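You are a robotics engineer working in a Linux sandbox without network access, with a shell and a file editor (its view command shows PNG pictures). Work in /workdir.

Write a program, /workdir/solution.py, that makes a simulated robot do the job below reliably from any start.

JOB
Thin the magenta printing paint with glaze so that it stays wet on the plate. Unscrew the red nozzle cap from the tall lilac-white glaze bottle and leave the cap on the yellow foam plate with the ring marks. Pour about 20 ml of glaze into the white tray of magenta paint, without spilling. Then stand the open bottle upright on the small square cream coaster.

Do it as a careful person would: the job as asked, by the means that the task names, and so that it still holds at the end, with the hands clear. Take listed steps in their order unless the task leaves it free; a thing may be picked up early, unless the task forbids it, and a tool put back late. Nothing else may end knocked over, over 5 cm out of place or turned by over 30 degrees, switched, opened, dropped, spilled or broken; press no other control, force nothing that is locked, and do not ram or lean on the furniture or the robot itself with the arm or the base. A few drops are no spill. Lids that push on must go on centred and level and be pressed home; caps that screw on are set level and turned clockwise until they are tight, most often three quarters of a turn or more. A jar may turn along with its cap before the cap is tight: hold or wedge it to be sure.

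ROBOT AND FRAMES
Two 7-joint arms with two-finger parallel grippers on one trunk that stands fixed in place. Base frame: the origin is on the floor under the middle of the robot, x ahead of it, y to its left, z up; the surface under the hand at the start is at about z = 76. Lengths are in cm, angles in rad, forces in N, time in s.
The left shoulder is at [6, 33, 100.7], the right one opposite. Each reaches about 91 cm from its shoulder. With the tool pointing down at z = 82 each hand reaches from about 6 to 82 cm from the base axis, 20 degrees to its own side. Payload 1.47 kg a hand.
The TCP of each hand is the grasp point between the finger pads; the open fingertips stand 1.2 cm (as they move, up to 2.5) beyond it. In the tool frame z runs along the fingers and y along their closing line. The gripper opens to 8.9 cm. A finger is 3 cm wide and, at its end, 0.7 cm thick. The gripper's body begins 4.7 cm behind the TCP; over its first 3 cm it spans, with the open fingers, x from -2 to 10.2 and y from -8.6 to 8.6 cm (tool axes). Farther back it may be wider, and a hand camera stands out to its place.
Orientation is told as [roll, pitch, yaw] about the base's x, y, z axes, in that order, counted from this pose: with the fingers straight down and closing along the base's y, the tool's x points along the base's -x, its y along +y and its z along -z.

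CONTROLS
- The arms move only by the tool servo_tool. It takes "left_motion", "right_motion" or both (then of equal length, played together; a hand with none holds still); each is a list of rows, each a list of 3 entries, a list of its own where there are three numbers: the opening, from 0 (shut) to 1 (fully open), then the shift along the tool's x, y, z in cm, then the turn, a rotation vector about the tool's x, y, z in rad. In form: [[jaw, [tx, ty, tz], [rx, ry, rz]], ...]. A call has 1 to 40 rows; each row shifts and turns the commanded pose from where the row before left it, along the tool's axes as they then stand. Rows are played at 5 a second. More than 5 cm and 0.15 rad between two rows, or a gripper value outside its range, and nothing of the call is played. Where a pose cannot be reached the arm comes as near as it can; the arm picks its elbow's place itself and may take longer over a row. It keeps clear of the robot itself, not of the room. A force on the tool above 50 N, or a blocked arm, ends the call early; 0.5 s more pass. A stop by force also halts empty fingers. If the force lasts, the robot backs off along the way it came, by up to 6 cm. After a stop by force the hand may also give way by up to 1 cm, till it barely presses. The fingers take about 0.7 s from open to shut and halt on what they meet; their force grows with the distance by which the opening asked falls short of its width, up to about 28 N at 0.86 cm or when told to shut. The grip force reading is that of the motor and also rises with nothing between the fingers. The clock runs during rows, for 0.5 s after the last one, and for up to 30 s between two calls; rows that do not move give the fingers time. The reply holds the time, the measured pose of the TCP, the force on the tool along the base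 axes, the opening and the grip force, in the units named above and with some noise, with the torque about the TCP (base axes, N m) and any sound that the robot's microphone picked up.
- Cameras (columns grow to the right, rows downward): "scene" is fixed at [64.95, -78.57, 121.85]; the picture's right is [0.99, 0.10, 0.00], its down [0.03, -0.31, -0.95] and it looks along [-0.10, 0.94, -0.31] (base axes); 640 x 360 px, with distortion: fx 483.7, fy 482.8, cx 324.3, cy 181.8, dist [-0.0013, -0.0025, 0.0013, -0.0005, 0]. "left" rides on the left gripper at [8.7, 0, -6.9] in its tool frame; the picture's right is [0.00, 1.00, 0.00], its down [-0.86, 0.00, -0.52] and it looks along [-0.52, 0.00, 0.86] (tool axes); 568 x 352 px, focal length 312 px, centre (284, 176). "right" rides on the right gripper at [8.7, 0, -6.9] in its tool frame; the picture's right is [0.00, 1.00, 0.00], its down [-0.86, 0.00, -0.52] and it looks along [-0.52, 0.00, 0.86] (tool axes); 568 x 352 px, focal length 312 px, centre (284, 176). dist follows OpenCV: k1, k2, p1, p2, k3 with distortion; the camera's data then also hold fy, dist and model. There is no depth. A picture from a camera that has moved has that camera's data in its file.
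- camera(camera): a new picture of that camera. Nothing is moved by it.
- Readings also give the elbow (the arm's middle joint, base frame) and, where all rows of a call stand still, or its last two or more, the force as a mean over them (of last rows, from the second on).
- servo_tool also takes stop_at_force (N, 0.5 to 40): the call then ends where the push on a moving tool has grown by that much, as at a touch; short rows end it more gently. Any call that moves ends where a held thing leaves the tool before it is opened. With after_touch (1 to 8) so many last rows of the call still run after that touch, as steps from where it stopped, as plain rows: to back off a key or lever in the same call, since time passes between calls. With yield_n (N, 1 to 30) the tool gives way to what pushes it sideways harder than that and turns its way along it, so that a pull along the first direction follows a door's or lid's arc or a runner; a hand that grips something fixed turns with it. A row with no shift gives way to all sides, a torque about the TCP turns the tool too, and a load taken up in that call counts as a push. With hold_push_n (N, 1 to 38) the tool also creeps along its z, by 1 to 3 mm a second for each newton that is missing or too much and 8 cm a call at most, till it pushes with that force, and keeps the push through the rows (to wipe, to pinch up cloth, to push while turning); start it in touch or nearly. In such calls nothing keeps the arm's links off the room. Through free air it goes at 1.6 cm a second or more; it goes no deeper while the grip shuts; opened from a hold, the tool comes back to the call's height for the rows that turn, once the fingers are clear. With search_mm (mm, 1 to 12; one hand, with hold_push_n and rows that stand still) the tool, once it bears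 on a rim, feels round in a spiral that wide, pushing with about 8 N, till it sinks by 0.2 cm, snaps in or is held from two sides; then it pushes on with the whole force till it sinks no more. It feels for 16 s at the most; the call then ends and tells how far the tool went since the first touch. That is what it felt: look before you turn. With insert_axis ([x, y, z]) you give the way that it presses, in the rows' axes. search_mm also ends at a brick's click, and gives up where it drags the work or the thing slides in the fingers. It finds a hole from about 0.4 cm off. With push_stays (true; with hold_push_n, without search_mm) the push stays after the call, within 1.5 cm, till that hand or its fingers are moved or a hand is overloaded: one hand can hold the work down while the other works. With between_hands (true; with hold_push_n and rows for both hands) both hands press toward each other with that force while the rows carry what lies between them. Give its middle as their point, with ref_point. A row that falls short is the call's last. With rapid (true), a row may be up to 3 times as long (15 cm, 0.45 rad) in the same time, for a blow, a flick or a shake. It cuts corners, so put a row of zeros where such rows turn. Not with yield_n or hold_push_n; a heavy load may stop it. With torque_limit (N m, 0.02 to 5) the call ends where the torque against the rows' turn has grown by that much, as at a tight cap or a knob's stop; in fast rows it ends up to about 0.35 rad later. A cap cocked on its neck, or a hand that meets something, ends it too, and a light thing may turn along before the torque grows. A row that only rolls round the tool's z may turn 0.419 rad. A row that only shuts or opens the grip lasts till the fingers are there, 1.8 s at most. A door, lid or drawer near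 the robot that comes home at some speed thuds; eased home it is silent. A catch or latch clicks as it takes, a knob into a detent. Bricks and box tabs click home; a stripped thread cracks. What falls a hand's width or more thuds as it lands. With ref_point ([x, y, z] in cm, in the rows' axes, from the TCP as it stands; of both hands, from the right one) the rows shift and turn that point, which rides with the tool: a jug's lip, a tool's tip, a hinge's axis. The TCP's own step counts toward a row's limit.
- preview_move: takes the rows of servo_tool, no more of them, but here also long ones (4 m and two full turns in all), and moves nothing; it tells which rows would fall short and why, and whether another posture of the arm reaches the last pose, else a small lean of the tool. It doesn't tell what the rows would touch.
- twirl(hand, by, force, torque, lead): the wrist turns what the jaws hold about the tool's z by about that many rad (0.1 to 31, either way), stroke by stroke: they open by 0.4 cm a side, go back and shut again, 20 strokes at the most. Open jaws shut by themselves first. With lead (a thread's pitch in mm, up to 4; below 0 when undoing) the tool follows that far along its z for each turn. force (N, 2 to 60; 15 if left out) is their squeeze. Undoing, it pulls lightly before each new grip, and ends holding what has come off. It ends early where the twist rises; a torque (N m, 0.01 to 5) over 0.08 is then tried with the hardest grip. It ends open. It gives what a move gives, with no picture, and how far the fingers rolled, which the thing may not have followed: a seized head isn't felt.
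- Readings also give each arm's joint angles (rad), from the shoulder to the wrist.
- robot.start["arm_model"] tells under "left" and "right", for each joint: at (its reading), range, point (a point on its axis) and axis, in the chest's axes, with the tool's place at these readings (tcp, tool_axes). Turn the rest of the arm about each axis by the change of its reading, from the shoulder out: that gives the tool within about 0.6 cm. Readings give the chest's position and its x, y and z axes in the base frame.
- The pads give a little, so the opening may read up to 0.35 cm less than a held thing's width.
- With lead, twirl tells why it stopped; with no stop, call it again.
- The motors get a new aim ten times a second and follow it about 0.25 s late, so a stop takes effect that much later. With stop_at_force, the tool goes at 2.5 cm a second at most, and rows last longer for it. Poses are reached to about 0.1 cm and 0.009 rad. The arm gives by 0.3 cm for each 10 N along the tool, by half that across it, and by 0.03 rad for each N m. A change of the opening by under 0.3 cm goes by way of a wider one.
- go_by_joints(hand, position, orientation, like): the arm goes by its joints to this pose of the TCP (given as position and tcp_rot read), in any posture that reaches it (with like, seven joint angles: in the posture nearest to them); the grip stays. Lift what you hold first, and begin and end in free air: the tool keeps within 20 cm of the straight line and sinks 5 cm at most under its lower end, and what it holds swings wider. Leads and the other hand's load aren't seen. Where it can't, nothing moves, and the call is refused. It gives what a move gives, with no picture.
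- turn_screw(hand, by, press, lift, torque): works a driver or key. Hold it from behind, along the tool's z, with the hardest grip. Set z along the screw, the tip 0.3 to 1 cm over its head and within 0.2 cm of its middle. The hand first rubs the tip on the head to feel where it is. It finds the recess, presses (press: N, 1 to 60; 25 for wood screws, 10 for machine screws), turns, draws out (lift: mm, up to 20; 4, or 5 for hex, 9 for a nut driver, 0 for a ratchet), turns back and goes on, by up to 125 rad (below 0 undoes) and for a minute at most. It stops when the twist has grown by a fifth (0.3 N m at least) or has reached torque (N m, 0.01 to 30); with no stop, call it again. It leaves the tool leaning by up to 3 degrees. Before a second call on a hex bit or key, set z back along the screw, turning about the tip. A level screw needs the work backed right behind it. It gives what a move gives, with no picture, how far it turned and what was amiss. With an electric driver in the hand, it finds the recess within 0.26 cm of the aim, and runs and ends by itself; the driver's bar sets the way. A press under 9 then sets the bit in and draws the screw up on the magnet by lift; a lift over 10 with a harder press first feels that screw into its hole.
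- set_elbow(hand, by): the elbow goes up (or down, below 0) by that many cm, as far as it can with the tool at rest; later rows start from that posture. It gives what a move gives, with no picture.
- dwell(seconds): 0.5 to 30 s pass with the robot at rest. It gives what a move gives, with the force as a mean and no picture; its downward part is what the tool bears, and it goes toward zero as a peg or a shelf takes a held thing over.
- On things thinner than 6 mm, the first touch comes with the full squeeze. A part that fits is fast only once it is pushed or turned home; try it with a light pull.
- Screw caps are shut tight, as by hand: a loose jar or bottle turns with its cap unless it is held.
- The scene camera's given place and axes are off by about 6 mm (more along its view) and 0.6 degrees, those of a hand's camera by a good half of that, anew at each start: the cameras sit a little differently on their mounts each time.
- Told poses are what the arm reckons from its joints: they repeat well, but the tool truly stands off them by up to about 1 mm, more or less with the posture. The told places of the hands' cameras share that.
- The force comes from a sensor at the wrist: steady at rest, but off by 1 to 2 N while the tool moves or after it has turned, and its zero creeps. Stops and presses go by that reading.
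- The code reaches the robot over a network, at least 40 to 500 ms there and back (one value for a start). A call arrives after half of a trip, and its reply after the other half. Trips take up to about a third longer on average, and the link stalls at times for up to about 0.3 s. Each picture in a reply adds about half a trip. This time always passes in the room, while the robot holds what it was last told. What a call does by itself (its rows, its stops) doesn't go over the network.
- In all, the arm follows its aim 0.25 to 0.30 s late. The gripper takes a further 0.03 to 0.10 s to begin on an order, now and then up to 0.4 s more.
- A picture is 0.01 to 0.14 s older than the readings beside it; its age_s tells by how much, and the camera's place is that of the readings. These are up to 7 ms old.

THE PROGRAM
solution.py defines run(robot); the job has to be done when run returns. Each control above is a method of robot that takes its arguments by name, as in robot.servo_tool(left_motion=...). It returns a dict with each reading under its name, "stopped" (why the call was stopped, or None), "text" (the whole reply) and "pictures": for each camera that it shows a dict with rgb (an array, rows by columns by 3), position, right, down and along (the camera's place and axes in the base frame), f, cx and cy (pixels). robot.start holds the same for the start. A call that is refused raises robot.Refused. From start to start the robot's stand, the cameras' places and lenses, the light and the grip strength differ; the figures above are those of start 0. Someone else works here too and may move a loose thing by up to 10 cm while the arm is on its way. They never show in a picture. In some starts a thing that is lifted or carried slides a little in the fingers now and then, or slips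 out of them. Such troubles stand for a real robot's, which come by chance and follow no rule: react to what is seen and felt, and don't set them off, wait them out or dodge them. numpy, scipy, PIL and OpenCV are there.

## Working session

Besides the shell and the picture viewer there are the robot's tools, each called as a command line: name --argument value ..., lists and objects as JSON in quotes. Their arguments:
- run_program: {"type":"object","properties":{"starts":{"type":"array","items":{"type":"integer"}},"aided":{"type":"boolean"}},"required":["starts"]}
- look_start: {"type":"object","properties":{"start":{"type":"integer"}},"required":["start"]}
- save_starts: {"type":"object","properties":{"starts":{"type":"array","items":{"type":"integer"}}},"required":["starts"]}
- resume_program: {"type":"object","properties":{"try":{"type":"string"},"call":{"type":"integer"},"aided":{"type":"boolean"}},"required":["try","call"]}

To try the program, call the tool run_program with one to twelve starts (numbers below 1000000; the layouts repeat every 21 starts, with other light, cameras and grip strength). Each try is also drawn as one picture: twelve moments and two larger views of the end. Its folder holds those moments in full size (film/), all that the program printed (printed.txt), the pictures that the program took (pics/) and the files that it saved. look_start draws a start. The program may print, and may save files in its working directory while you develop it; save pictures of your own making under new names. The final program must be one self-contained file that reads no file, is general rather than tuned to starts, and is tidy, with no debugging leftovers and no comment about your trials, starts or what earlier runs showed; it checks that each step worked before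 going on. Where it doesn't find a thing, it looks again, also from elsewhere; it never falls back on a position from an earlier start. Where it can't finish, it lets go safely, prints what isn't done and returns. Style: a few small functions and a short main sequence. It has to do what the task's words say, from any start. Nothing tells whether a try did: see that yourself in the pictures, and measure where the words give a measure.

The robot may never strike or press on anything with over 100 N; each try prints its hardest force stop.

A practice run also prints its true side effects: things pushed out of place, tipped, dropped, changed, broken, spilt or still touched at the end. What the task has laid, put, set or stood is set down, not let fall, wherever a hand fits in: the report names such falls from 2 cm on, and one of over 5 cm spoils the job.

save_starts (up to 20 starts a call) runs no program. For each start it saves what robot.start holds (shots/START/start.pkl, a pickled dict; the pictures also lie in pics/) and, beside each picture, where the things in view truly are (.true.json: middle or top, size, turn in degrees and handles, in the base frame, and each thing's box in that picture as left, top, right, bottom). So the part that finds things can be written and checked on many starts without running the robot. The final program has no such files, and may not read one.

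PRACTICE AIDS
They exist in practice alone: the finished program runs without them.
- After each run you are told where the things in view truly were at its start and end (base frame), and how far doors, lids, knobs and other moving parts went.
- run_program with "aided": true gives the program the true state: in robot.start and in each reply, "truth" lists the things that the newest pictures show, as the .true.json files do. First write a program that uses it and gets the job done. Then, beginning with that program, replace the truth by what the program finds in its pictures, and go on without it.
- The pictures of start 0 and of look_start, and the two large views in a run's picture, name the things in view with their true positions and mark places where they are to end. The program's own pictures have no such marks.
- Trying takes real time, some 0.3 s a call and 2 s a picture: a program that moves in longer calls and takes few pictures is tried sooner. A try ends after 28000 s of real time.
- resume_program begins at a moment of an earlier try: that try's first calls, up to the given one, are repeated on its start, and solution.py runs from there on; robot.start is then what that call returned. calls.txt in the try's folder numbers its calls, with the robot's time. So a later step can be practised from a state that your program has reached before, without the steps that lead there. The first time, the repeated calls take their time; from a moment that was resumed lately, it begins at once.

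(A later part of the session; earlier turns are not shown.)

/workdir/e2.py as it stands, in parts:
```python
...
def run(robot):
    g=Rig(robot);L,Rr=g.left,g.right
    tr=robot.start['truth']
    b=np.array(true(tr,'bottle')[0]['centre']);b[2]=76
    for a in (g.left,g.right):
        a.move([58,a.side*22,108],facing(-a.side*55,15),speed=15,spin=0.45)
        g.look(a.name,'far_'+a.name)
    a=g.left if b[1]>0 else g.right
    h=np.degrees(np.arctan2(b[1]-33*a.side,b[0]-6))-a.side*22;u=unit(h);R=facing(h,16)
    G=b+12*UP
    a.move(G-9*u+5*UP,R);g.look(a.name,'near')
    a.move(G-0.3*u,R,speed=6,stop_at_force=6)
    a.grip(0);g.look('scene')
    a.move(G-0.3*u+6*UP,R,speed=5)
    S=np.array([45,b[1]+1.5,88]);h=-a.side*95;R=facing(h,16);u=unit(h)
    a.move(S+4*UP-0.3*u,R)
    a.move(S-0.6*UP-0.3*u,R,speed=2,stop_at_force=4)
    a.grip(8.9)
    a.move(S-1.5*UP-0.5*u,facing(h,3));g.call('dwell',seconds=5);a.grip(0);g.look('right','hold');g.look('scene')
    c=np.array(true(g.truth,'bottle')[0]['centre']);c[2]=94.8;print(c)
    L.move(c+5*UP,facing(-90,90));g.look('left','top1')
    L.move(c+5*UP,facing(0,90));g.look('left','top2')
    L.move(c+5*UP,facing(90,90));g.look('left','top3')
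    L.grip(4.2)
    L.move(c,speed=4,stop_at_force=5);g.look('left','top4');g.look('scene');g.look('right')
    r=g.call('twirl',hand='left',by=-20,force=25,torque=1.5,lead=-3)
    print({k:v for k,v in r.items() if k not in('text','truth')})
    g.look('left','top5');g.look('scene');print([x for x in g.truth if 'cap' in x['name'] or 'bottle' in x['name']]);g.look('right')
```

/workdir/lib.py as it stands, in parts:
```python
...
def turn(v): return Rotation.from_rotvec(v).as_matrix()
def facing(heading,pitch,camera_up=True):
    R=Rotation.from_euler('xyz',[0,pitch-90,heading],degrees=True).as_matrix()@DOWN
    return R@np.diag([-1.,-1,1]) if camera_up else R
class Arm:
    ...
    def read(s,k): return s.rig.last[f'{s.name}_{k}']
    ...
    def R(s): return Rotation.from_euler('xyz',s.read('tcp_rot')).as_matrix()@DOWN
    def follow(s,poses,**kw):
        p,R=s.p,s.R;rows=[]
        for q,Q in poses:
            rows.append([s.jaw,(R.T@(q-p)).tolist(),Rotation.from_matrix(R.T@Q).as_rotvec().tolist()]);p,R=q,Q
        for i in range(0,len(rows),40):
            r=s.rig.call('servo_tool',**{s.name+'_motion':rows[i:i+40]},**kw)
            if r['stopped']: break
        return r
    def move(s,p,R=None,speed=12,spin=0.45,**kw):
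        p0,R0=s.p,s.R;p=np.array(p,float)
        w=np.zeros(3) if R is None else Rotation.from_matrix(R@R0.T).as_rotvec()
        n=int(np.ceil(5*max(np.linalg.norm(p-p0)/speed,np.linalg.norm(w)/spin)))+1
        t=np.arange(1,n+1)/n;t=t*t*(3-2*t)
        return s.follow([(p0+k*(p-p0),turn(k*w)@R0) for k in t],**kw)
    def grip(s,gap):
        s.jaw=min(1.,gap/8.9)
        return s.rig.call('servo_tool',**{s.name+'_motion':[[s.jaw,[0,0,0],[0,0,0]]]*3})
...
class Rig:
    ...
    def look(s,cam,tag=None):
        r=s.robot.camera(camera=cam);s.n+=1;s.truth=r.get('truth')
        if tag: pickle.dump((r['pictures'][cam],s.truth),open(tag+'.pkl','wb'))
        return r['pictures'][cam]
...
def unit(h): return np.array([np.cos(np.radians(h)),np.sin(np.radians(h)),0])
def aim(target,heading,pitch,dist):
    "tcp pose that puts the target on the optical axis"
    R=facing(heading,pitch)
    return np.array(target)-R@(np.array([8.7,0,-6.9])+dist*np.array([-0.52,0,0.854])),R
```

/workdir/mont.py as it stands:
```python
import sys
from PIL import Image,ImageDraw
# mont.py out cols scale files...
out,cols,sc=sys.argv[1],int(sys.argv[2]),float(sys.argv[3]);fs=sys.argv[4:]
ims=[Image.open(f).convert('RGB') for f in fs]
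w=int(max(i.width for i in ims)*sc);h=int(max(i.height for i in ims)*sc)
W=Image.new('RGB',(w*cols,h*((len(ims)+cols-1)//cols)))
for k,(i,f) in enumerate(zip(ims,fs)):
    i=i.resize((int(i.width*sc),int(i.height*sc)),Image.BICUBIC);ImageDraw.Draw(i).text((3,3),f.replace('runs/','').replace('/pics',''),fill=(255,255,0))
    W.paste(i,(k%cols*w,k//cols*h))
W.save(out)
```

```bash
cd /workdir; R=runs/005_start4; grep -e '^---' -e PREP $R/printed.txt | sed 's/| wrist_torque[^|]*//; s/| grasp_force[^|]*//;s/| tcp_rot[^|]*//;s/| mean f[^|]*//;s/servo_tool//;s/position://;s/contact_force://;s/joint angles://' | head -28|cut -c1-330; python3 mont.py pics/m.png 3 1 $(ls $R/pics/*.png | sed -n '6,10p') $(ls $R/pics/*.png | tail -4)
```

```text
--- 1 go_by_joints right time_s: 3.0 |  [57.99, -24.04, 107.95] |  [0.5, -2.3, -0.7] | finger_gap: 8.87 |  [-0.595, -0.148, 0.393, 2.292, 1.613, 1.127, -2.1] | elbow: [7.5, -31.59, 130.4]
--- 3  right time_s: 6.7 |  [80.77, -12.44, 92.98] |  [0.7, -2.9, -0.4] | finger_gap: 8.87 |  [-0.147, 0.784, 0.483, 1.457, 2.004, 0.374, -2.515] | elbow: [30.1, -34.1, 118.21]
--- 5  right time_s: 9.7 |  [87.49, -6.9, 87.99] |  [0.8, -3.0, -0.6] | finger_gap: 8.87 |  [0.098, 1.157, 0.38, 0.93, 1.754, 0.3, -2.239] | elbow: [34.51, -28.29, 107.99]
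--- 6  right time_s: 11.6 |  [87.49, -6.91, 88.02] |  [0.7, -2.5, -0.5] | finger_gap: 4.67 |  [0.096, 1.157, 0.382, 0.93, 1.758, 0.298, -2.243] | elbow: [34.51, -28.29, 107.99]
--- 7  right time_s: 13.5 |  [87.42, -6.94, 93.94] |  [1.0, -3.3, -3.4] | finger_gap: 4.67 |  [0.108, 1.042, 0.351, 0.986, 1.658, 0.283, -2.08] | elbow: [33.39, -28.21, 111.21]
--- 8  right time_s: 18.2 |  [45.07, -5.35, 91.14] |  [0.2, -1.6, -3.6] | finger_gap: 4.67 |  [-0.335, 0.305, 0.497, 2.269, 1.3, 1.246, -2.498] | elbow: [19.31, -35.01, 127.3]
--- 9  right time_s: 21.2 |  [45.07, -5.48, 88.04] |  [-0.1, 0.1, -2.2] | finger_gap: 4.67 |  [-0.321, 0.391, 0.485, 2.258, 1.292, 1.204, -2.557] | elbow: [21.42, -35.62, 126.0] | stopped in row 10 (right hand): the force on the tool changed by as much as was asked; the commanded pose now lies on the row's line, as far along as 
--- 10  right time_s: 22.9 |  [45.08, -5.49, 88.02] |  [0.3, 0.0, 0.5] | finger_gap: 7.05 |  [-0.321, 0.391, 0.483, 2.258, 1.292, 1.204, -2.559] | elbow: [21.42, -35.62, 126.0]
--- 11  right time_s: 24.6 |  [45.07, -5.71, 86.55] |  [-0.5, 0.2, 0.1] | finger_gap: 7.05 |  [-0.37, 0.593, 0.473, 2.201, 1.311, 1.34, -2.693] | elbow: [25.71, -38.08, 122.41]
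--- 12  right time_s: 26.5 |  [45.06, -5.7, 86.55] |  [-0.2, 0.3, 0.1] | finger_gap: 4.67 |  [-0.368, 0.592, 0.473, 2.201, 1.312, 1.34, -2.693] | elbow: [25.71, -38.08, 122.41]
--- 14  left time_s: 31.7 |  [44.99, -5.2, 102.82] |  [-0.2, -0.5, 0.3] | finger_gap: 4.47 |  [0.724, 0.237, 0.058, 1.571, -0.012, 1.339, -0.787] | elbow: [14.79, 24.8, 128.01]
--- 16  left time_s: 34.6 |  [45.0, -5.19, 94.69] |  [-0.4, -0.6, 0.2] | finger_gap: 4.47 |  [0.716, 0.272, 0.066, 1.754, -0.017, 1.121, -0.784] | elbow: [15.48, 24.3, 127.51]
--- 17 twirl left time_s: 57.8 |  [45.03, -5.2, 95.65] |  [-0.5, -0.8, 0.2] | finger_gap: 2.64 |  [0.939, 0.264, -0.185, 1.744, 0.051, 1.136, 2.831] | elbow: [14.2, 23.41, 127.61] | fingers rolled: -6.807 | strokes: 3 | stopped: it has come off its thread and is still held
--- 18  left time_s: 59.7 |  [44.97, -5.16, 99.66] |  [-0.3, -0.4, -0.2] | finger_gap: 4.47 |  [0.937, 0.239, -0.183, 1.662, 0.044, 1.243, 2.836] | elbow: [13.92, 23.91, 127.9]
--- 19  left time_s: 63.2 |  [49.3, -7.35, 99.38] |  [-0.3, -0.7, 0.0] | finger_gap: 4.44 |  [1.503, 1.405, -2.026, 1.325, 1.503, 2.046, 3.065] | elbow: [12.7, 4.91, 107.8] | left hand out of reach, approached as far as the arm can: row 13 (row 13: joint 7 at its end (1 is at the shoulder); short by 0.7 cm and 0.122 rad)
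--- 20  left time_s: 64.5 |  [49.95, -7.57, 97.72] |  [-0.4, -0.2, 0.2] | finger_gap: 4.44 |  [1.496, 1.424, -2.0, 1.33, 1.522, 2.021, 3.06] | elbow: [12.91, 4.79, 107.1] | left hand out of reach, approached as far as the arm can: row 2 (row 2: joint 7 at its end (1 is at the shoulder); short by 0.9 cm and 0.0 rad)
--- 21  left time_s: 68.3 |  [50.52, -8.0, 95.95] |  [0.2, 0.1, -0.4] | finger_gap: 4.44 |  [1.491, 1.429, -1.957, 1.319, 1.518, 1.983, 3.06] | elbow: [13.11, 4.72, 106.82] | left hand out of reach, approached as far as the arm can: row 14 (row 14: joint 7 at its end (1 is at the shoulder); short by 0.3 cm and 0.017 rad)
--- 22  left time_s: 70.0 |  [51.01, -8.32, 94.69] |  [0.0, 0.2, 0.3] | finger_gap: 4.44 |  [1.461, 1.503, -2.016, 1.314, 1.611, 2.019, 3.058] | elbow: [13.91, 4.6, 104.9] | left hand out of reach, approached as far as the arm can: row 4 (row 4: joint 7 at its end (1 is at the shoulder); short by 0.4 cm and 0.0 rad)
--- 23  left time_s: 71.9 |  [51.01, -8.32, 94.7] |  [0.0, 0.1, 0.4] | finger_gap: 8.87 |  [1.463, 1.503, -2.014, 1.316, 1.611, 2.019, 3.058] | elbow: [13.91, 4.6, 104.9]
--- 24  left time_s: 73.2 |  [52.47, -7.87, 95.74] |  [-0.2, 0.1, 0.3] | finger_gap: 8.87 |  [1.405, 1.466, -2.007, 1.243, 1.602, 2.019, 3.058] | elbow: [15.52, 5.31, 105.98] | left hand out of reach, approached as far as the arm can: row 2 (row 2: joint 7 at its end (1 is at the shoulder); short by 1.3 cm and 0.0 rad)
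--- 25  left time_s: 74.7 |  [52.32, -7.88, 95.73] |  [-0.2, -0.2, 0.4] | finger_gap: 8.87 |  [1.412, 1.468, -2.007, 1.25, 1.6, 2.019, 3.056] | elbow: [15.29, 5.2, 105.9] | left hand out of reach, approached as far as the arm can: row 3 (row 3: joint 7 at its end (1 is at the shoulder); short by 0.3 cm and 0.052 rad)
--- 27  left time_s: 76.5 |  [52.06, -7.93, 95.63] |  [-0.1, 0.0, 0.2] | finger_gap: 8.87 |  [1.421, 1.471, -2.007, 1.262, 1.599, 2.019, 3.054] | elbow: [15.0, 5.09, 105.81] | left hand out of reach, approached as far as the arm can: row 2 (row 2: joint 7 at its end (1 is at the shoulder); short by 0.4 cm and 0.035 rad)
--- 28  right time_s: 78.2 |  [45.07, -5.7, 89.59] |  [-0.2, 0.2, -3.0] | finger_gap: 4.67 |  [-0.387, 0.503, 0.494, 2.227, 1.33, 1.368, -2.639] | elbow: [23.79, -37.61, 124.09]
--- 29  right time_s: 81.3 |  [37.89, -18.53, 89.54] |  [0.2, 0.2, -2.7] | finger_gap: 4.67 |  [-0.642, 0.262, 0.325, 2.557, 1.213, 1.552, -2.791] | elbow: [16.91, -39.09, 127.7]
--- 30  right time_s: 84.1 |  [33.98, -18.54, 88.86] |  [0.2, -0.2, -2.4] | finger_gap: 4.67 |  [-0.635, 0.223, 0.279, 2.646, 1.166, 1.573, -2.232] | elbow: [16.1, -38.59, 128.1]
--- 31  left time_s: 85.8 |  [51.77, -7.97, 95.43] |  [-0.3, -0.2, 0.6] | finger_gap: 8.87 |  [1.422, 1.464, -1.995, 1.262, 1.597, 2.028, 3.063] | elbow: [15.0, 5.1, 106.0] | left hand out of reach, approached as far as the arm can: row 4 (row 4: joint 7 at its end (1 is at the shoulder); short by 0.3 cm and 0.052 rad)
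PREPOUR 34 [45.05 -5.71 86.55] [[-0.007  0.985 -0.171]
--- 35  right time_s: 89.2 |  [33.28, -18.47, 88.1] |  [-0.1, 0.4, -2.7] | finger_gap: 4.67 |  [-0.627, 0.251, 0.267, 2.648, 1.148, 1.564, -2.075] | elbow: [16.69, -39.0, 127.8]
```

View /workdir/pics/m.png

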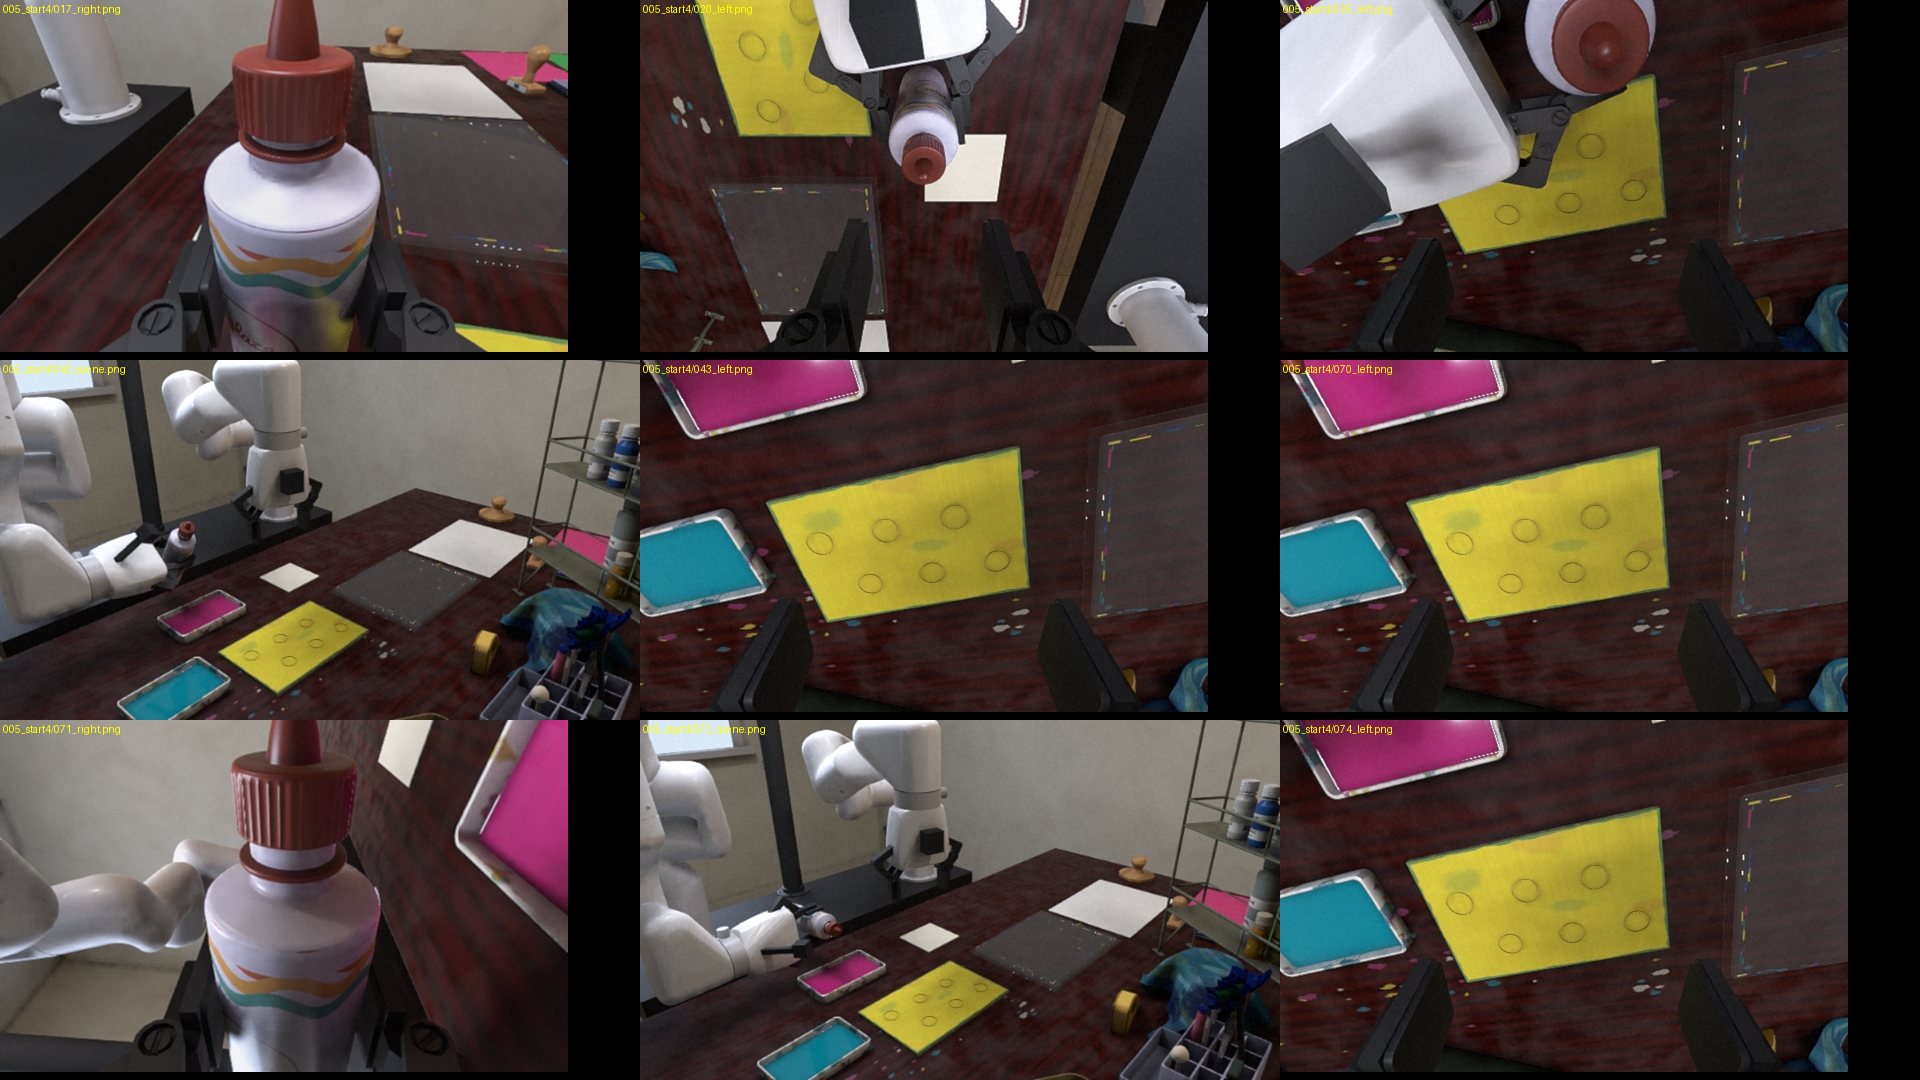

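```bash
cd /workdir; cat > e5.py <<'E'
def run(robot):
    g=Rig(robot);L,Rr=g.left,g.right;a=Rr
    b=np.array([87.7,-6.7,76]);c=np.array([45,-5.2,94.8])
    tray=np.array([40,b[1]-11.3,76]);plate=np.array([58.6,b[1]-4.5,76.7])
    L.move(L.p+4*UP,speed=5)
    j=L.read('joint angles')[6]+0.8;p,R=L.p,L.R
    L.follow([(p+k*(plate+22*UP-p),R@turn([0,0,j*k])) for k in np.linspace(0,1,28)[1:]])
    L.move(plate+4*UP,speed=15)
    L.move(plate+2*UP,speed=1.5,stop_at_force=3)
    L.grip(8.9)
    L.move(plate+25*UP+[2,6,0],speed=15)
    L.move(*aim(c-1.4*UP,-90,59,17));g.look('left','into')
    L.move([45,c[1]+15,102],facing(-100,25))
    p0,R0=a.p,a.R;d=unit(0);Rz=turn([0,0,np.radians(-10)]);lip0=c-1.4*UP+1.1*unit(10)
    def pose(th):
        T=turn(np.cross(UP,d)*np.radians(th))@Rz;t=np.radians(th)
        lip=tray-1*d+UP*max(3+17.4*np.cos(t)+1.3*np.sin(t),9.5)
        return lip+T@(p0-lip0),T@R0
    a.move(p0+3*UP,speed=5);a.move(*pose(0),speed=8)
    a.follow([pose(t) for t in np.linspace(0,36,10)[1:]])
    L.move(*aim(tray+4*UP,-100,5,24));g.look('scene');g.look('left','p36');g.look('right')
    print('PREPOUR',g.n,p0.tolist(),R0.tolist(),lip0.tolist())
    last=36
    for th in [46,54,60,64,68,71,74,76,78,80,82]:
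        a.follow([pose(t) for t in np.linspace(last,th,5)[1:]]);last=th
        g.look('left','p%d'%th)
    g.look('right');g.look('scene')
    a.follow([pose(t) for t in np.linspace(82,36,9)[1:]]);g.look('left','after')
    print(' '*3000)
E
cat lib.py e5.py > solution.py
cat > show.sh <<'E'
grep -e '^---' -e '^[A-Z]' runs/$1*/printed.txt | sed 's/| wrist_torque[^|]*//; s/| grasp_force[^|]*//;s/| tcp_rot[^|]*//;s/servo_tool//;s/position://;s/contact_force://;s/joint angles://;s/finger_gap://;s/time_s://' |cut -c1-${2:-230}
E
```

```text
(no output)
```

resume_program --try "005_start4" --call 17 --aided true

```text
start 4: the program ran to its end; ended at 121 s after 42 calls; force stops 2, the hardest at 71 N; side effects: glaze bottle is still touched; picture: runs/006_start4/film.png
truly, at the start (base frame, cm): glaze bottle middle [87.7, -6.7, 84.7], turned -86.0 degrees; paint tray middle [40.0, -18.0, 77.0], turned -90.0 degrees; blank pulpboard coaster middle [40.0, 5.0, 76.1], turned -90.0 degrees; gel printing plate middle [61.7, 19.5, 76.6], turned -90.0 degrees; paint tray middle [55.5, -33.5, 77.0], turned -88.0 degrees; craft foam plate middle [58.6, -11.2, 76.3], turned -90.0 degrees
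truly, at the end (base frame, cm): glaze bottle middle [31.9, -10.6, 92.9], turned -25.0 degrees; paint tray middle [40.0, -18.0, 77.0], turned -90.0 degrees; blank pulpboard coaster middle [40.0, 5.0, 76.1], turned -90.0 degrees; nozzle cap middle [58.7, -11.3, 78.2], turned 155.0 degrees; craft foam plate middle [58.6, -11.2, 76.3], turned -90.0 degrees; gel printing plate middle [61.7, 19.5, 76.6], turned -90.0 degrees; paint tray middle [55.5, -33.5, 77.0], turned -88.0 degrees
```

```bash
cd /workdir; R=runs/006_start4; sh show.sh 006 380; python3 mont.py pics/m.png 3 1 $(ls $R/pics/*.png | tail -18 | sed -n '1,4p;8p;11p;13p;15,18p')
```

```text
--- 1  left  59.7 |  [45.01, -5.19, 99.65] |  [-0.2, -0.5, -0.1] |  2.64 |  [0.935, 0.243, -0.183, 1.658, 0.045, 1.244, 2.836] | elbow: [13.9, 23.91, 127.9]
--- 2  left  66.2 |  [58.45, -11.12, 98.49] |  [-0.5, -0.6, -0.1] |  2.64 |  [0.658, 1.08, 0.253, 0.333, -0.229, 1.733, -0.801] | elbow: [27.49, 14.71, 110.0]
--- 3  left  68.5 |  [58.66, -11.24, 80.78] |  [-0.1, -0.6, -0.2] |  2.64 |  [0.548, 0.97, 0.272, 1.066, -0.25, 1.131, -0.737] | elbow: [28.29, 17.7, 113.1]
--- 4  left  71.0 |  [58.67, -11.29, 79.22] |  [0.0, 0.0, 0.6] |  2.64 |  [0.548, 0.993, 0.269, 1.07, -0.253, 1.107, -0.735] | elbow: [28.61, 17.6, 112.52] | stopped in row 8 (left hand): the force on the tool changed by as much as was asked; the commanded pose now lies on the row's line, as far along as the tool got
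--- 5  left  73.0 |  [58.88, -10.92, 78.54] |  [6.6, -0.4, -9.2] | mean force: [4.75, -0.42, -6.57] |  8.64 |  [0.55, 1.0, 0.258, 1.075, -0.26, 1.096, -0.726] | elbow: [28.61, 17.5, 112.3]
--- 6  left  75.1 |  [57.73, -6.89, 79.4] |  [4.9, -1.4, 0.0] |  8.87 |  [0.548, 1.005, 0.239, 1.007, -0.255, 1.314, -0.721] | elbow: [28.81, 17.61, 112.1] | stops so far: 1 | stopped in row 7 (left hand): the arm was blocked; the commanded pose is now the measured one
--- 7  left  76.9 |  [55.93, -4.67, 81.34] |  [-1.3, 2.3, -2.2] |  8.84 |  [0.447, 0.803, 0.284, 1.328, -0.204, 1.148, -0.698] | elbow: [27.51, 21.13, 117.41] | stops so far: 2, the hardest at 70 N | stopped in row 5 (left hand): the force on the tool passed its limit at 70 N (the readings are from after the stop) (hand on the other arm); the commanded pose is now the measured 
--- 9  left  79.4 |  [54.13, -2.38, 84.03] |  [-2.4, 1.6, -0.1] |  8.21 |  [0.265, 0.59, 0.389, 1.66, -0.073, 0.916, -0.826] | elbow: [25.11, 25.81, 122.3] | stops so far: 3, the hardest at 71 N | stopped in row 6 (left hand): the force on the tool passed its limit at 71 N (the readings are from after the stop) (hand on the other arm); the commanded pose is now the measured one
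--- 10  right  81.1 |  [39.48, 0.98, 93.4] |  [-0.3, 0.5, -2.7] |  4.67 |  [-0.286, 0.326, 0.6, 2.267, 1.316, 1.316, -2.73] | elbow: [19.81, -33.89, 127.1] | stops so far: 3, the hardest at 71 N
--- 11  right  84.0 |  [33.51, -11.0, 93.2] |  [-0.1, 0.5, -2.4] |  4.67 |  [-0.497, -0.037, 0.445, 2.663, 1.306, 1.536, -2.875] | elbow: [10.3, -32.81, 130.18] | stops so far: 3, the hardest at 71 N
--- 12  right  86.7 |  [32.66, -11.03, 94.49] |  [-0.3, 0.6, -2.9] |  4.67 |  [-0.497, 0.068, 0.415, 2.615, 1.25, 1.649, -2.306] | elbow: [13.01, -34.39, 129.62] | stops so far: 3, the hardest at 71 N
--- 13  left  90.8 |  [42.26, -4.99, 84.94] |  [-0.1, 0.3, 0.7] |  8.87 |  [-0.771, 1.288, 1.237, 2.26, 0.826, 0.457, -2.459] | elbow: [30.0, 49.39, 107.2] | stops so far: 3, the hardest at 71 N
PREPOUR 16 [39.47, 0.91, 90.24] [[-0.270329872077926, 0.9041155864520408, -0.33090295646430035], [0.08332672283931963, 0.36438143553089647, 0.9275143269520436], [0.9591550539527963, 0.22316177041537738, -0.1738401757416364]] [46.08328852831343, -5.008987004566377, 93.39999999999999]
--- 17  right  94.2 |  [32.94, -11.01, 93.81] |  [-0.2, 0.4, -2.8] |  4.67 |  [-0.494, 0.147, 0.408, 2.592, 1.241, 1.651, -2.173] | elbow: [15.0, -35.5, 129.01] | stops so far: 3, the hardest at 71 N
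--- 19  right  96.5 |  [33.27, -11.01, 92.83] |  [-0.4, 0.5, -2.6] |  4.67 |  [-0.487, 0.23, 0.398, 2.566, 1.234, 1.648, -2.077] | elbow: [17.0, -36.62, 128.11] | stops so far: 3, the hardest at 71 N
--- 21  right  98.8 |  [33.43, -11.11, 92.03] |  [-0.2, 0.7, -2.7] |  4.67 |  [-0.483, 0.272, 0.387, 2.56, 1.236, 1.637, -1.995] | elbow: [18.01, -37.09, 127.59] | stops so far: 3, the hardest at 71 N
--- 23  right  101.0 |  [33.81, -10.97, 91.35] |  [-0.4, 0.6, -2.6] |  4.67 |  [-0.476, 0.325, 0.384, 2.536, 1.23, 1.632, -1.955] | elbow: [19.29, -37.61, 126.89] | stops so far: 3, the hardest at 71 N
--- 25  right  103.2 |  [33.98, -11.02, 90.58] |  [-0.6, 0.4, -2.5] |  4.67 |  [-0.508, 0.38, 0.412, 2.52, 1.22, 1.616, -1.901] | elbow: [20.38, -38.61, 126.09] | stops so far: 3, the hardest at 71 N
--- 27  right  105.4 |  [34.23, -11.04, 90.05] |  [-0.1, 0.8, -3.0] |  4.67 |  [-0.504, 0.403, 0.405, 2.513, 1.223, 1.607, -1.868] | elbow: [20.89, -38.92, 125.79] | stops so far: 3, the hardest at 71 N
--- 29  right  107.7 |  [34.44, -11.08, 89.93] |  [-0.3, 0.5, -2.4] |  4.67 |  [-0.501, 0.428, 0.4, 2.501, 1.222, 1.614, -1.817] | elbow: [21.49, -39.21, 125.39] | stops so far: 3, the hardest at 71 N
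--- 31  right  109.9 |  [34.59, -10.95, 90.08] |  [-0.6, 0.6, -2.6] |  4.67 |  [-0.499, 0.422, 0.4, 2.501, 1.229, 1.616, -1.782] | elbow: [21.41, -39.09, 125.4] | stops so far: 3, the hardest at 71 N
--- 33  right  112.1 |  [34.78, -11.0, 90.19] |  [-0.3, 0.6, -2.9] |  4.67 |  [-0.501, 0.435, 0.398, 2.494, 1.232, 1.627, -1.754] | elbow: [21.71, -39.2, 125.21] | stops so far: 3, the hardest at 71 N
--- 35  right  114.4 |  [34.92, -11.09, 90.38] |  [-0.4, 0.9, -3.2] |  4.67 |  [-0.503, 0.431, 0.396, 2.498, 1.241, 1.632, -1.719] | elbow: [21.49, -39.21, 125.31] | stops so far: 3, the hardest at 71 N
--- 37  right  116.6 |  [35.07, -10.99, 90.48] |  [-0.6, 0.7, -2.7] |  4.67 |  [-0.499, 0.429, 0.396, 2.498, 1.248, 1.632, -1.682] | elbow: [21.49, -39.21, 125.31] | stops so far: 3, the hardest at 71 N
--- 41  right  120.7 |  [32.73, -11.0, 94.53] |  [0.1, 0.0, -2.4] |  4.67 |  [-0.524, 0.075, 0.443, 2.611, 1.248, 1.648, -2.295] | elbow: [13.1, -34.49, 129.6] | stops so far: 3, the hardest at 71 N
```

View /workdir/pics/m.png

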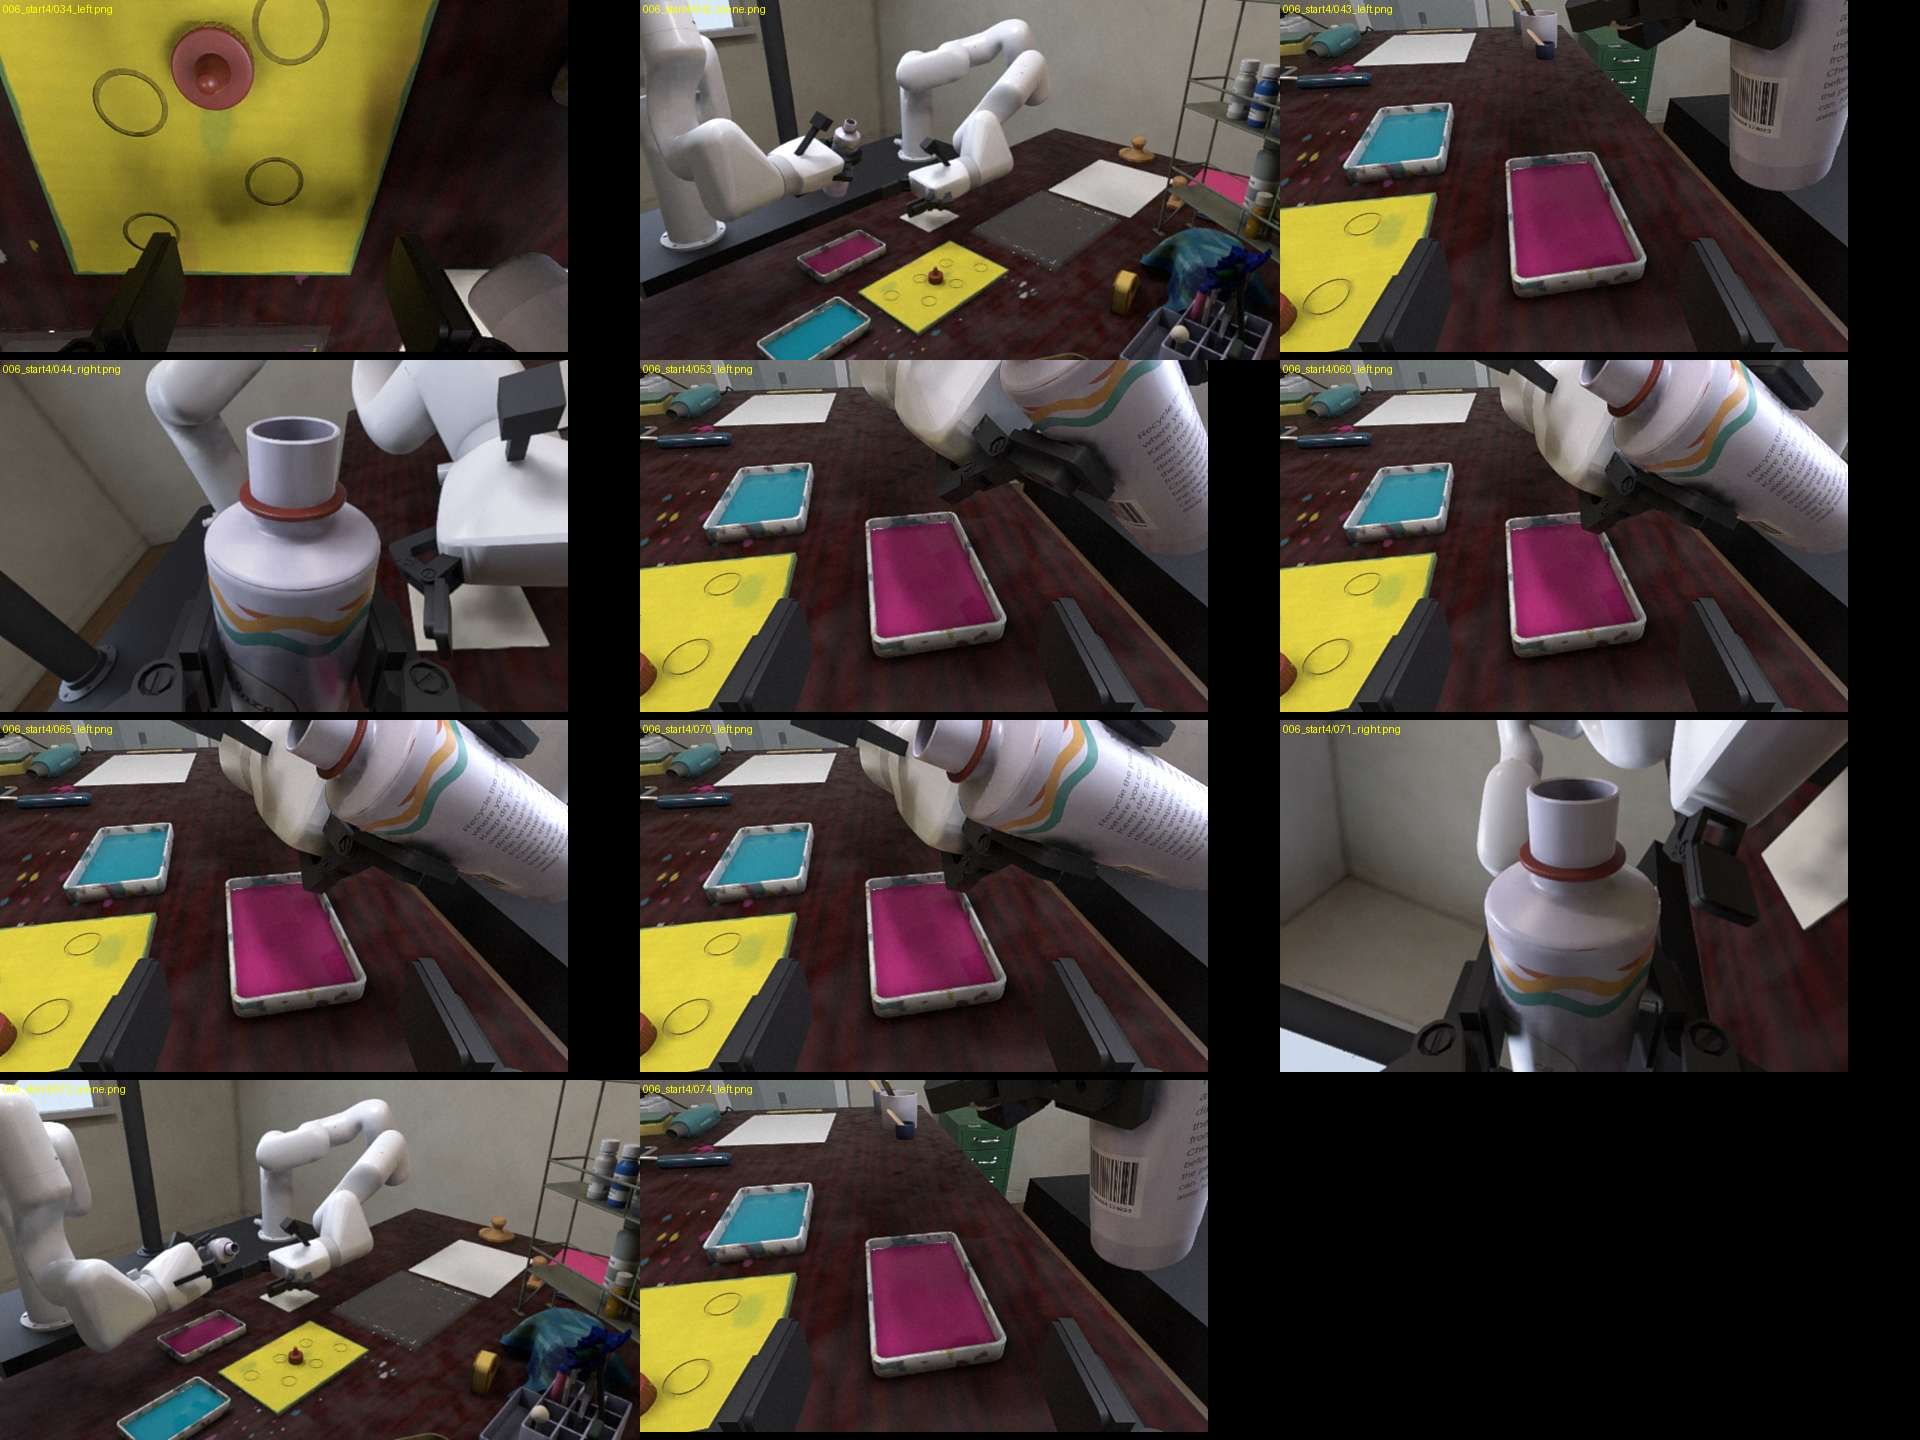

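```bash
cd /workdir; python3 - <<'E'
s=open('lib.py').read()
s=s.replace("if r['stopped']: break","if r['stopped']:\n                assert 'stop_at_force' in kw,r['stopped']\n                break")
open('lib.py','w').write(s)
s=open('e5.py').read()
s=s.replace("plate=np.array([58.6,b[1]-4.5,76.7])","plate=np.array([61,b[1]+1,76.7])")
s=s.replace("[6]+0.8","[6]-0.8").replace("np.linspace(0,1,28)","np.linspace(0,1,18)").replace("L.grip(8.9)","L.grip(4.2)")
s=s.replace("L.move(plate+25*UP+[2,6,0],speed=15)","L.move(plate+8*UP);L.move(plate+25*UP+[-1,8,0],speed=15);L.jaw=1;L.move([46,c[1]+6,104],facing(-90,70))")
s=s.replace("[46,54,60,64,68,71,74,76,78,80,82]","[50,60,66,70,73,76,78,80,82,84,86]").replace("linspace(82,36,9)","linspace(86,36,9)").replace("-100,5,24","-115,5,24")
open('e5.py','w').write(s)
E
cat lib.py e5.py > solution.py
```

```text
(no output)
```

resume_program --try "005_start4" --call 17 --aided true

```text
start 4: the program ran to its end; ended at 125 s after 44 calls; force stops 0; side effects: glaze bottle is still touched; picture: runs/007_start4/film.png
truly, at the start (base frame, cm): glaze bottle middle [87.7, -6.7, 84.7], turned -86.0 degrees; paint tray middle [40.0, -18.0, 77.0], turned -90.0 degrees; blank pulpboard coaster middle [40.0, 5.0, 76.1], turned -90.0 degrees; gel printing plate middle [61.7, 19.5, 76.6], turned -90.0 degrees; paint tray middle [55.5, -33.5, 77.0], turned -88.0 degrees; craft foam plate middle [58.6, -11.2, 76.3], turned -90.0 degrees
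truly, at the end (base frame, cm): glaze bottle middle [32.9, -18.0, 87.4], turned -42.0 degrees; paint tray middle [40.0, -18.0, 77.0], turned -90.0 degrees; blank pulpboard coaster middle [40.0, 5.0, 76.1], turned -90.0 degrees; craft foam plate middle [58.6, -11.2, 76.3], turned -90.0 degrees; nozzle cap middle [61.0, -5.8, 78.2], turned -113.0 degrees; paint tray middle [55.5, -33.5, 77.0], turned -88.0 degrees; gel printing plate middle [61.7, 19.5, 76.6], turned -90.0 degrees; tape dispenser middle [85.3, 7.8, 79.1], turned -78.0 degrees
```

```bash
cd /workdir; R=runs/007_start4; sh show.sh 007 200 | sed -n '7,17p;26,30p'; python3 mont.py pics/m.png 3 1 $(ls $R/pics/*.png | tail -18 | sed -n '1p;3p;8p;10,18p')
```

```text
--- 7  left  74.6 |  [60.01, 2.26, 101.74] |  [0.1, -0.2, 0.1] |  4.15 |  [0.476, 0.536, 0.063, 1.168, -0.031, 1.433, 0.593] | elbow: [23.1, 23.79, 123.2]
--- 8  left  79.5 |  [45.98, 0.84, 103.95] |  [-0.1, 0.4, -0.1] |  8.87 |  [0.319, -0.035, 0.239, 1.943, 0.344, 1.072, -1.155] | elbow: [9.51, 30.51, 130.18]
--- 9  left  81.2 |  [45.09, -1.32, 100.02] |  [-0.1, 0.2, 0.4] |  8.87 |  [0.333, -0.049, 0.234, 2.126, 0.627, 0.852, -1.365] | elbow: [9.09, 30.58, 130.19]
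--- 11  left  84.3 |  [45.08, 9.71, 101.96] |  [0.0, 0.6, 0.4] |  8.87 |  [0.14, -0.028, -0.084, 2.227, 1.147, 1.414, -2.189] | elbow: [10.4, 32.79, 130.09]
--- 12  right  86.0 |  [45.03, -5.73, 89.54] |  [-0.4, 0.1, -2.7] |  4.67 |  [-0.387, 0.503, 0.492, 2.227, 1.328, 1.37, -2.641] | elbow: [23.8, -37.6, 124.2]
--- 13  right  89.1 |  [37.88, -18.54, 89.54] |  [-0.4, 0.5, -2.4] |  4.67 |  [-0.642, 0.258, 0.325, 2.559, 1.215, 1.55, -2.793] | elbow: [16.79, -39.01, 127.8]
--- 14  right  91.8 |  [34.07, -18.45, 89.01] |  [-0.1, 0.1, -2.8] |  4.67 |  [-0.634, 0.227, 0.281, 2.641, 1.162, 1.578, -2.222] | elbow: [16.1, -38.6, 128.12]
--- 15  left  94.9 |  [45.51, -5.96, 85.0] |  [0.1, 0.7, 0.6] |  8.87 |  [0.237, 0.752, 0.106, 1.833, 1.379, 1.497, -2.578] | elbow: [29.02, 26.9, 118.51]
PREPOUR 18 [45.06, -5.72, 86.55] [[-0.007142000860087372, 0.9849469234026301, -0.17270943779483539], [0.059332393453857324, 0.1728269486150245, 0.9831635229805145], [0.9982127322924464, -0.00322550958
--- 19  right  98.2 |  [33.02, -18.52, 87.58] |  [0.2, 0.2, -2.6] |  4.67 |  [-0.625, 0.281, 0.26, 2.644, 1.14, 1.562, -2.03] | elbow: [17.32, -39.49, 127.39]
--- 21  right  100.4 |  [32.48, -18.55, 86.42] |  [-0.2, 0.4, -2.7] |  4.67 |  [-0.613, 0.325, 0.244, 2.641, 1.126, 1.546, -1.895] | elbow: [18.3, -40.09, 126.8]
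--- 39  right  120.6 |  [32.14, -18.48, 86.16] |  [0.1, 0.6, -2.3] |  4.67 |  [-0.586, 0.365, 0.211, 2.628, 1.119, 1.569, -1.468] | elbow: [19.31, -40.49, 126.2]
--- 43  right  124.7 |  [34.03, -18.53, 88.98] |  [-0.5, 0.3, -2.4] |  4.67 |  [-0.623, 0.23, 0.269, 2.637, 1.159, 1.581, -2.22] | elbow: [16.19, -38.6, 128.1]
```

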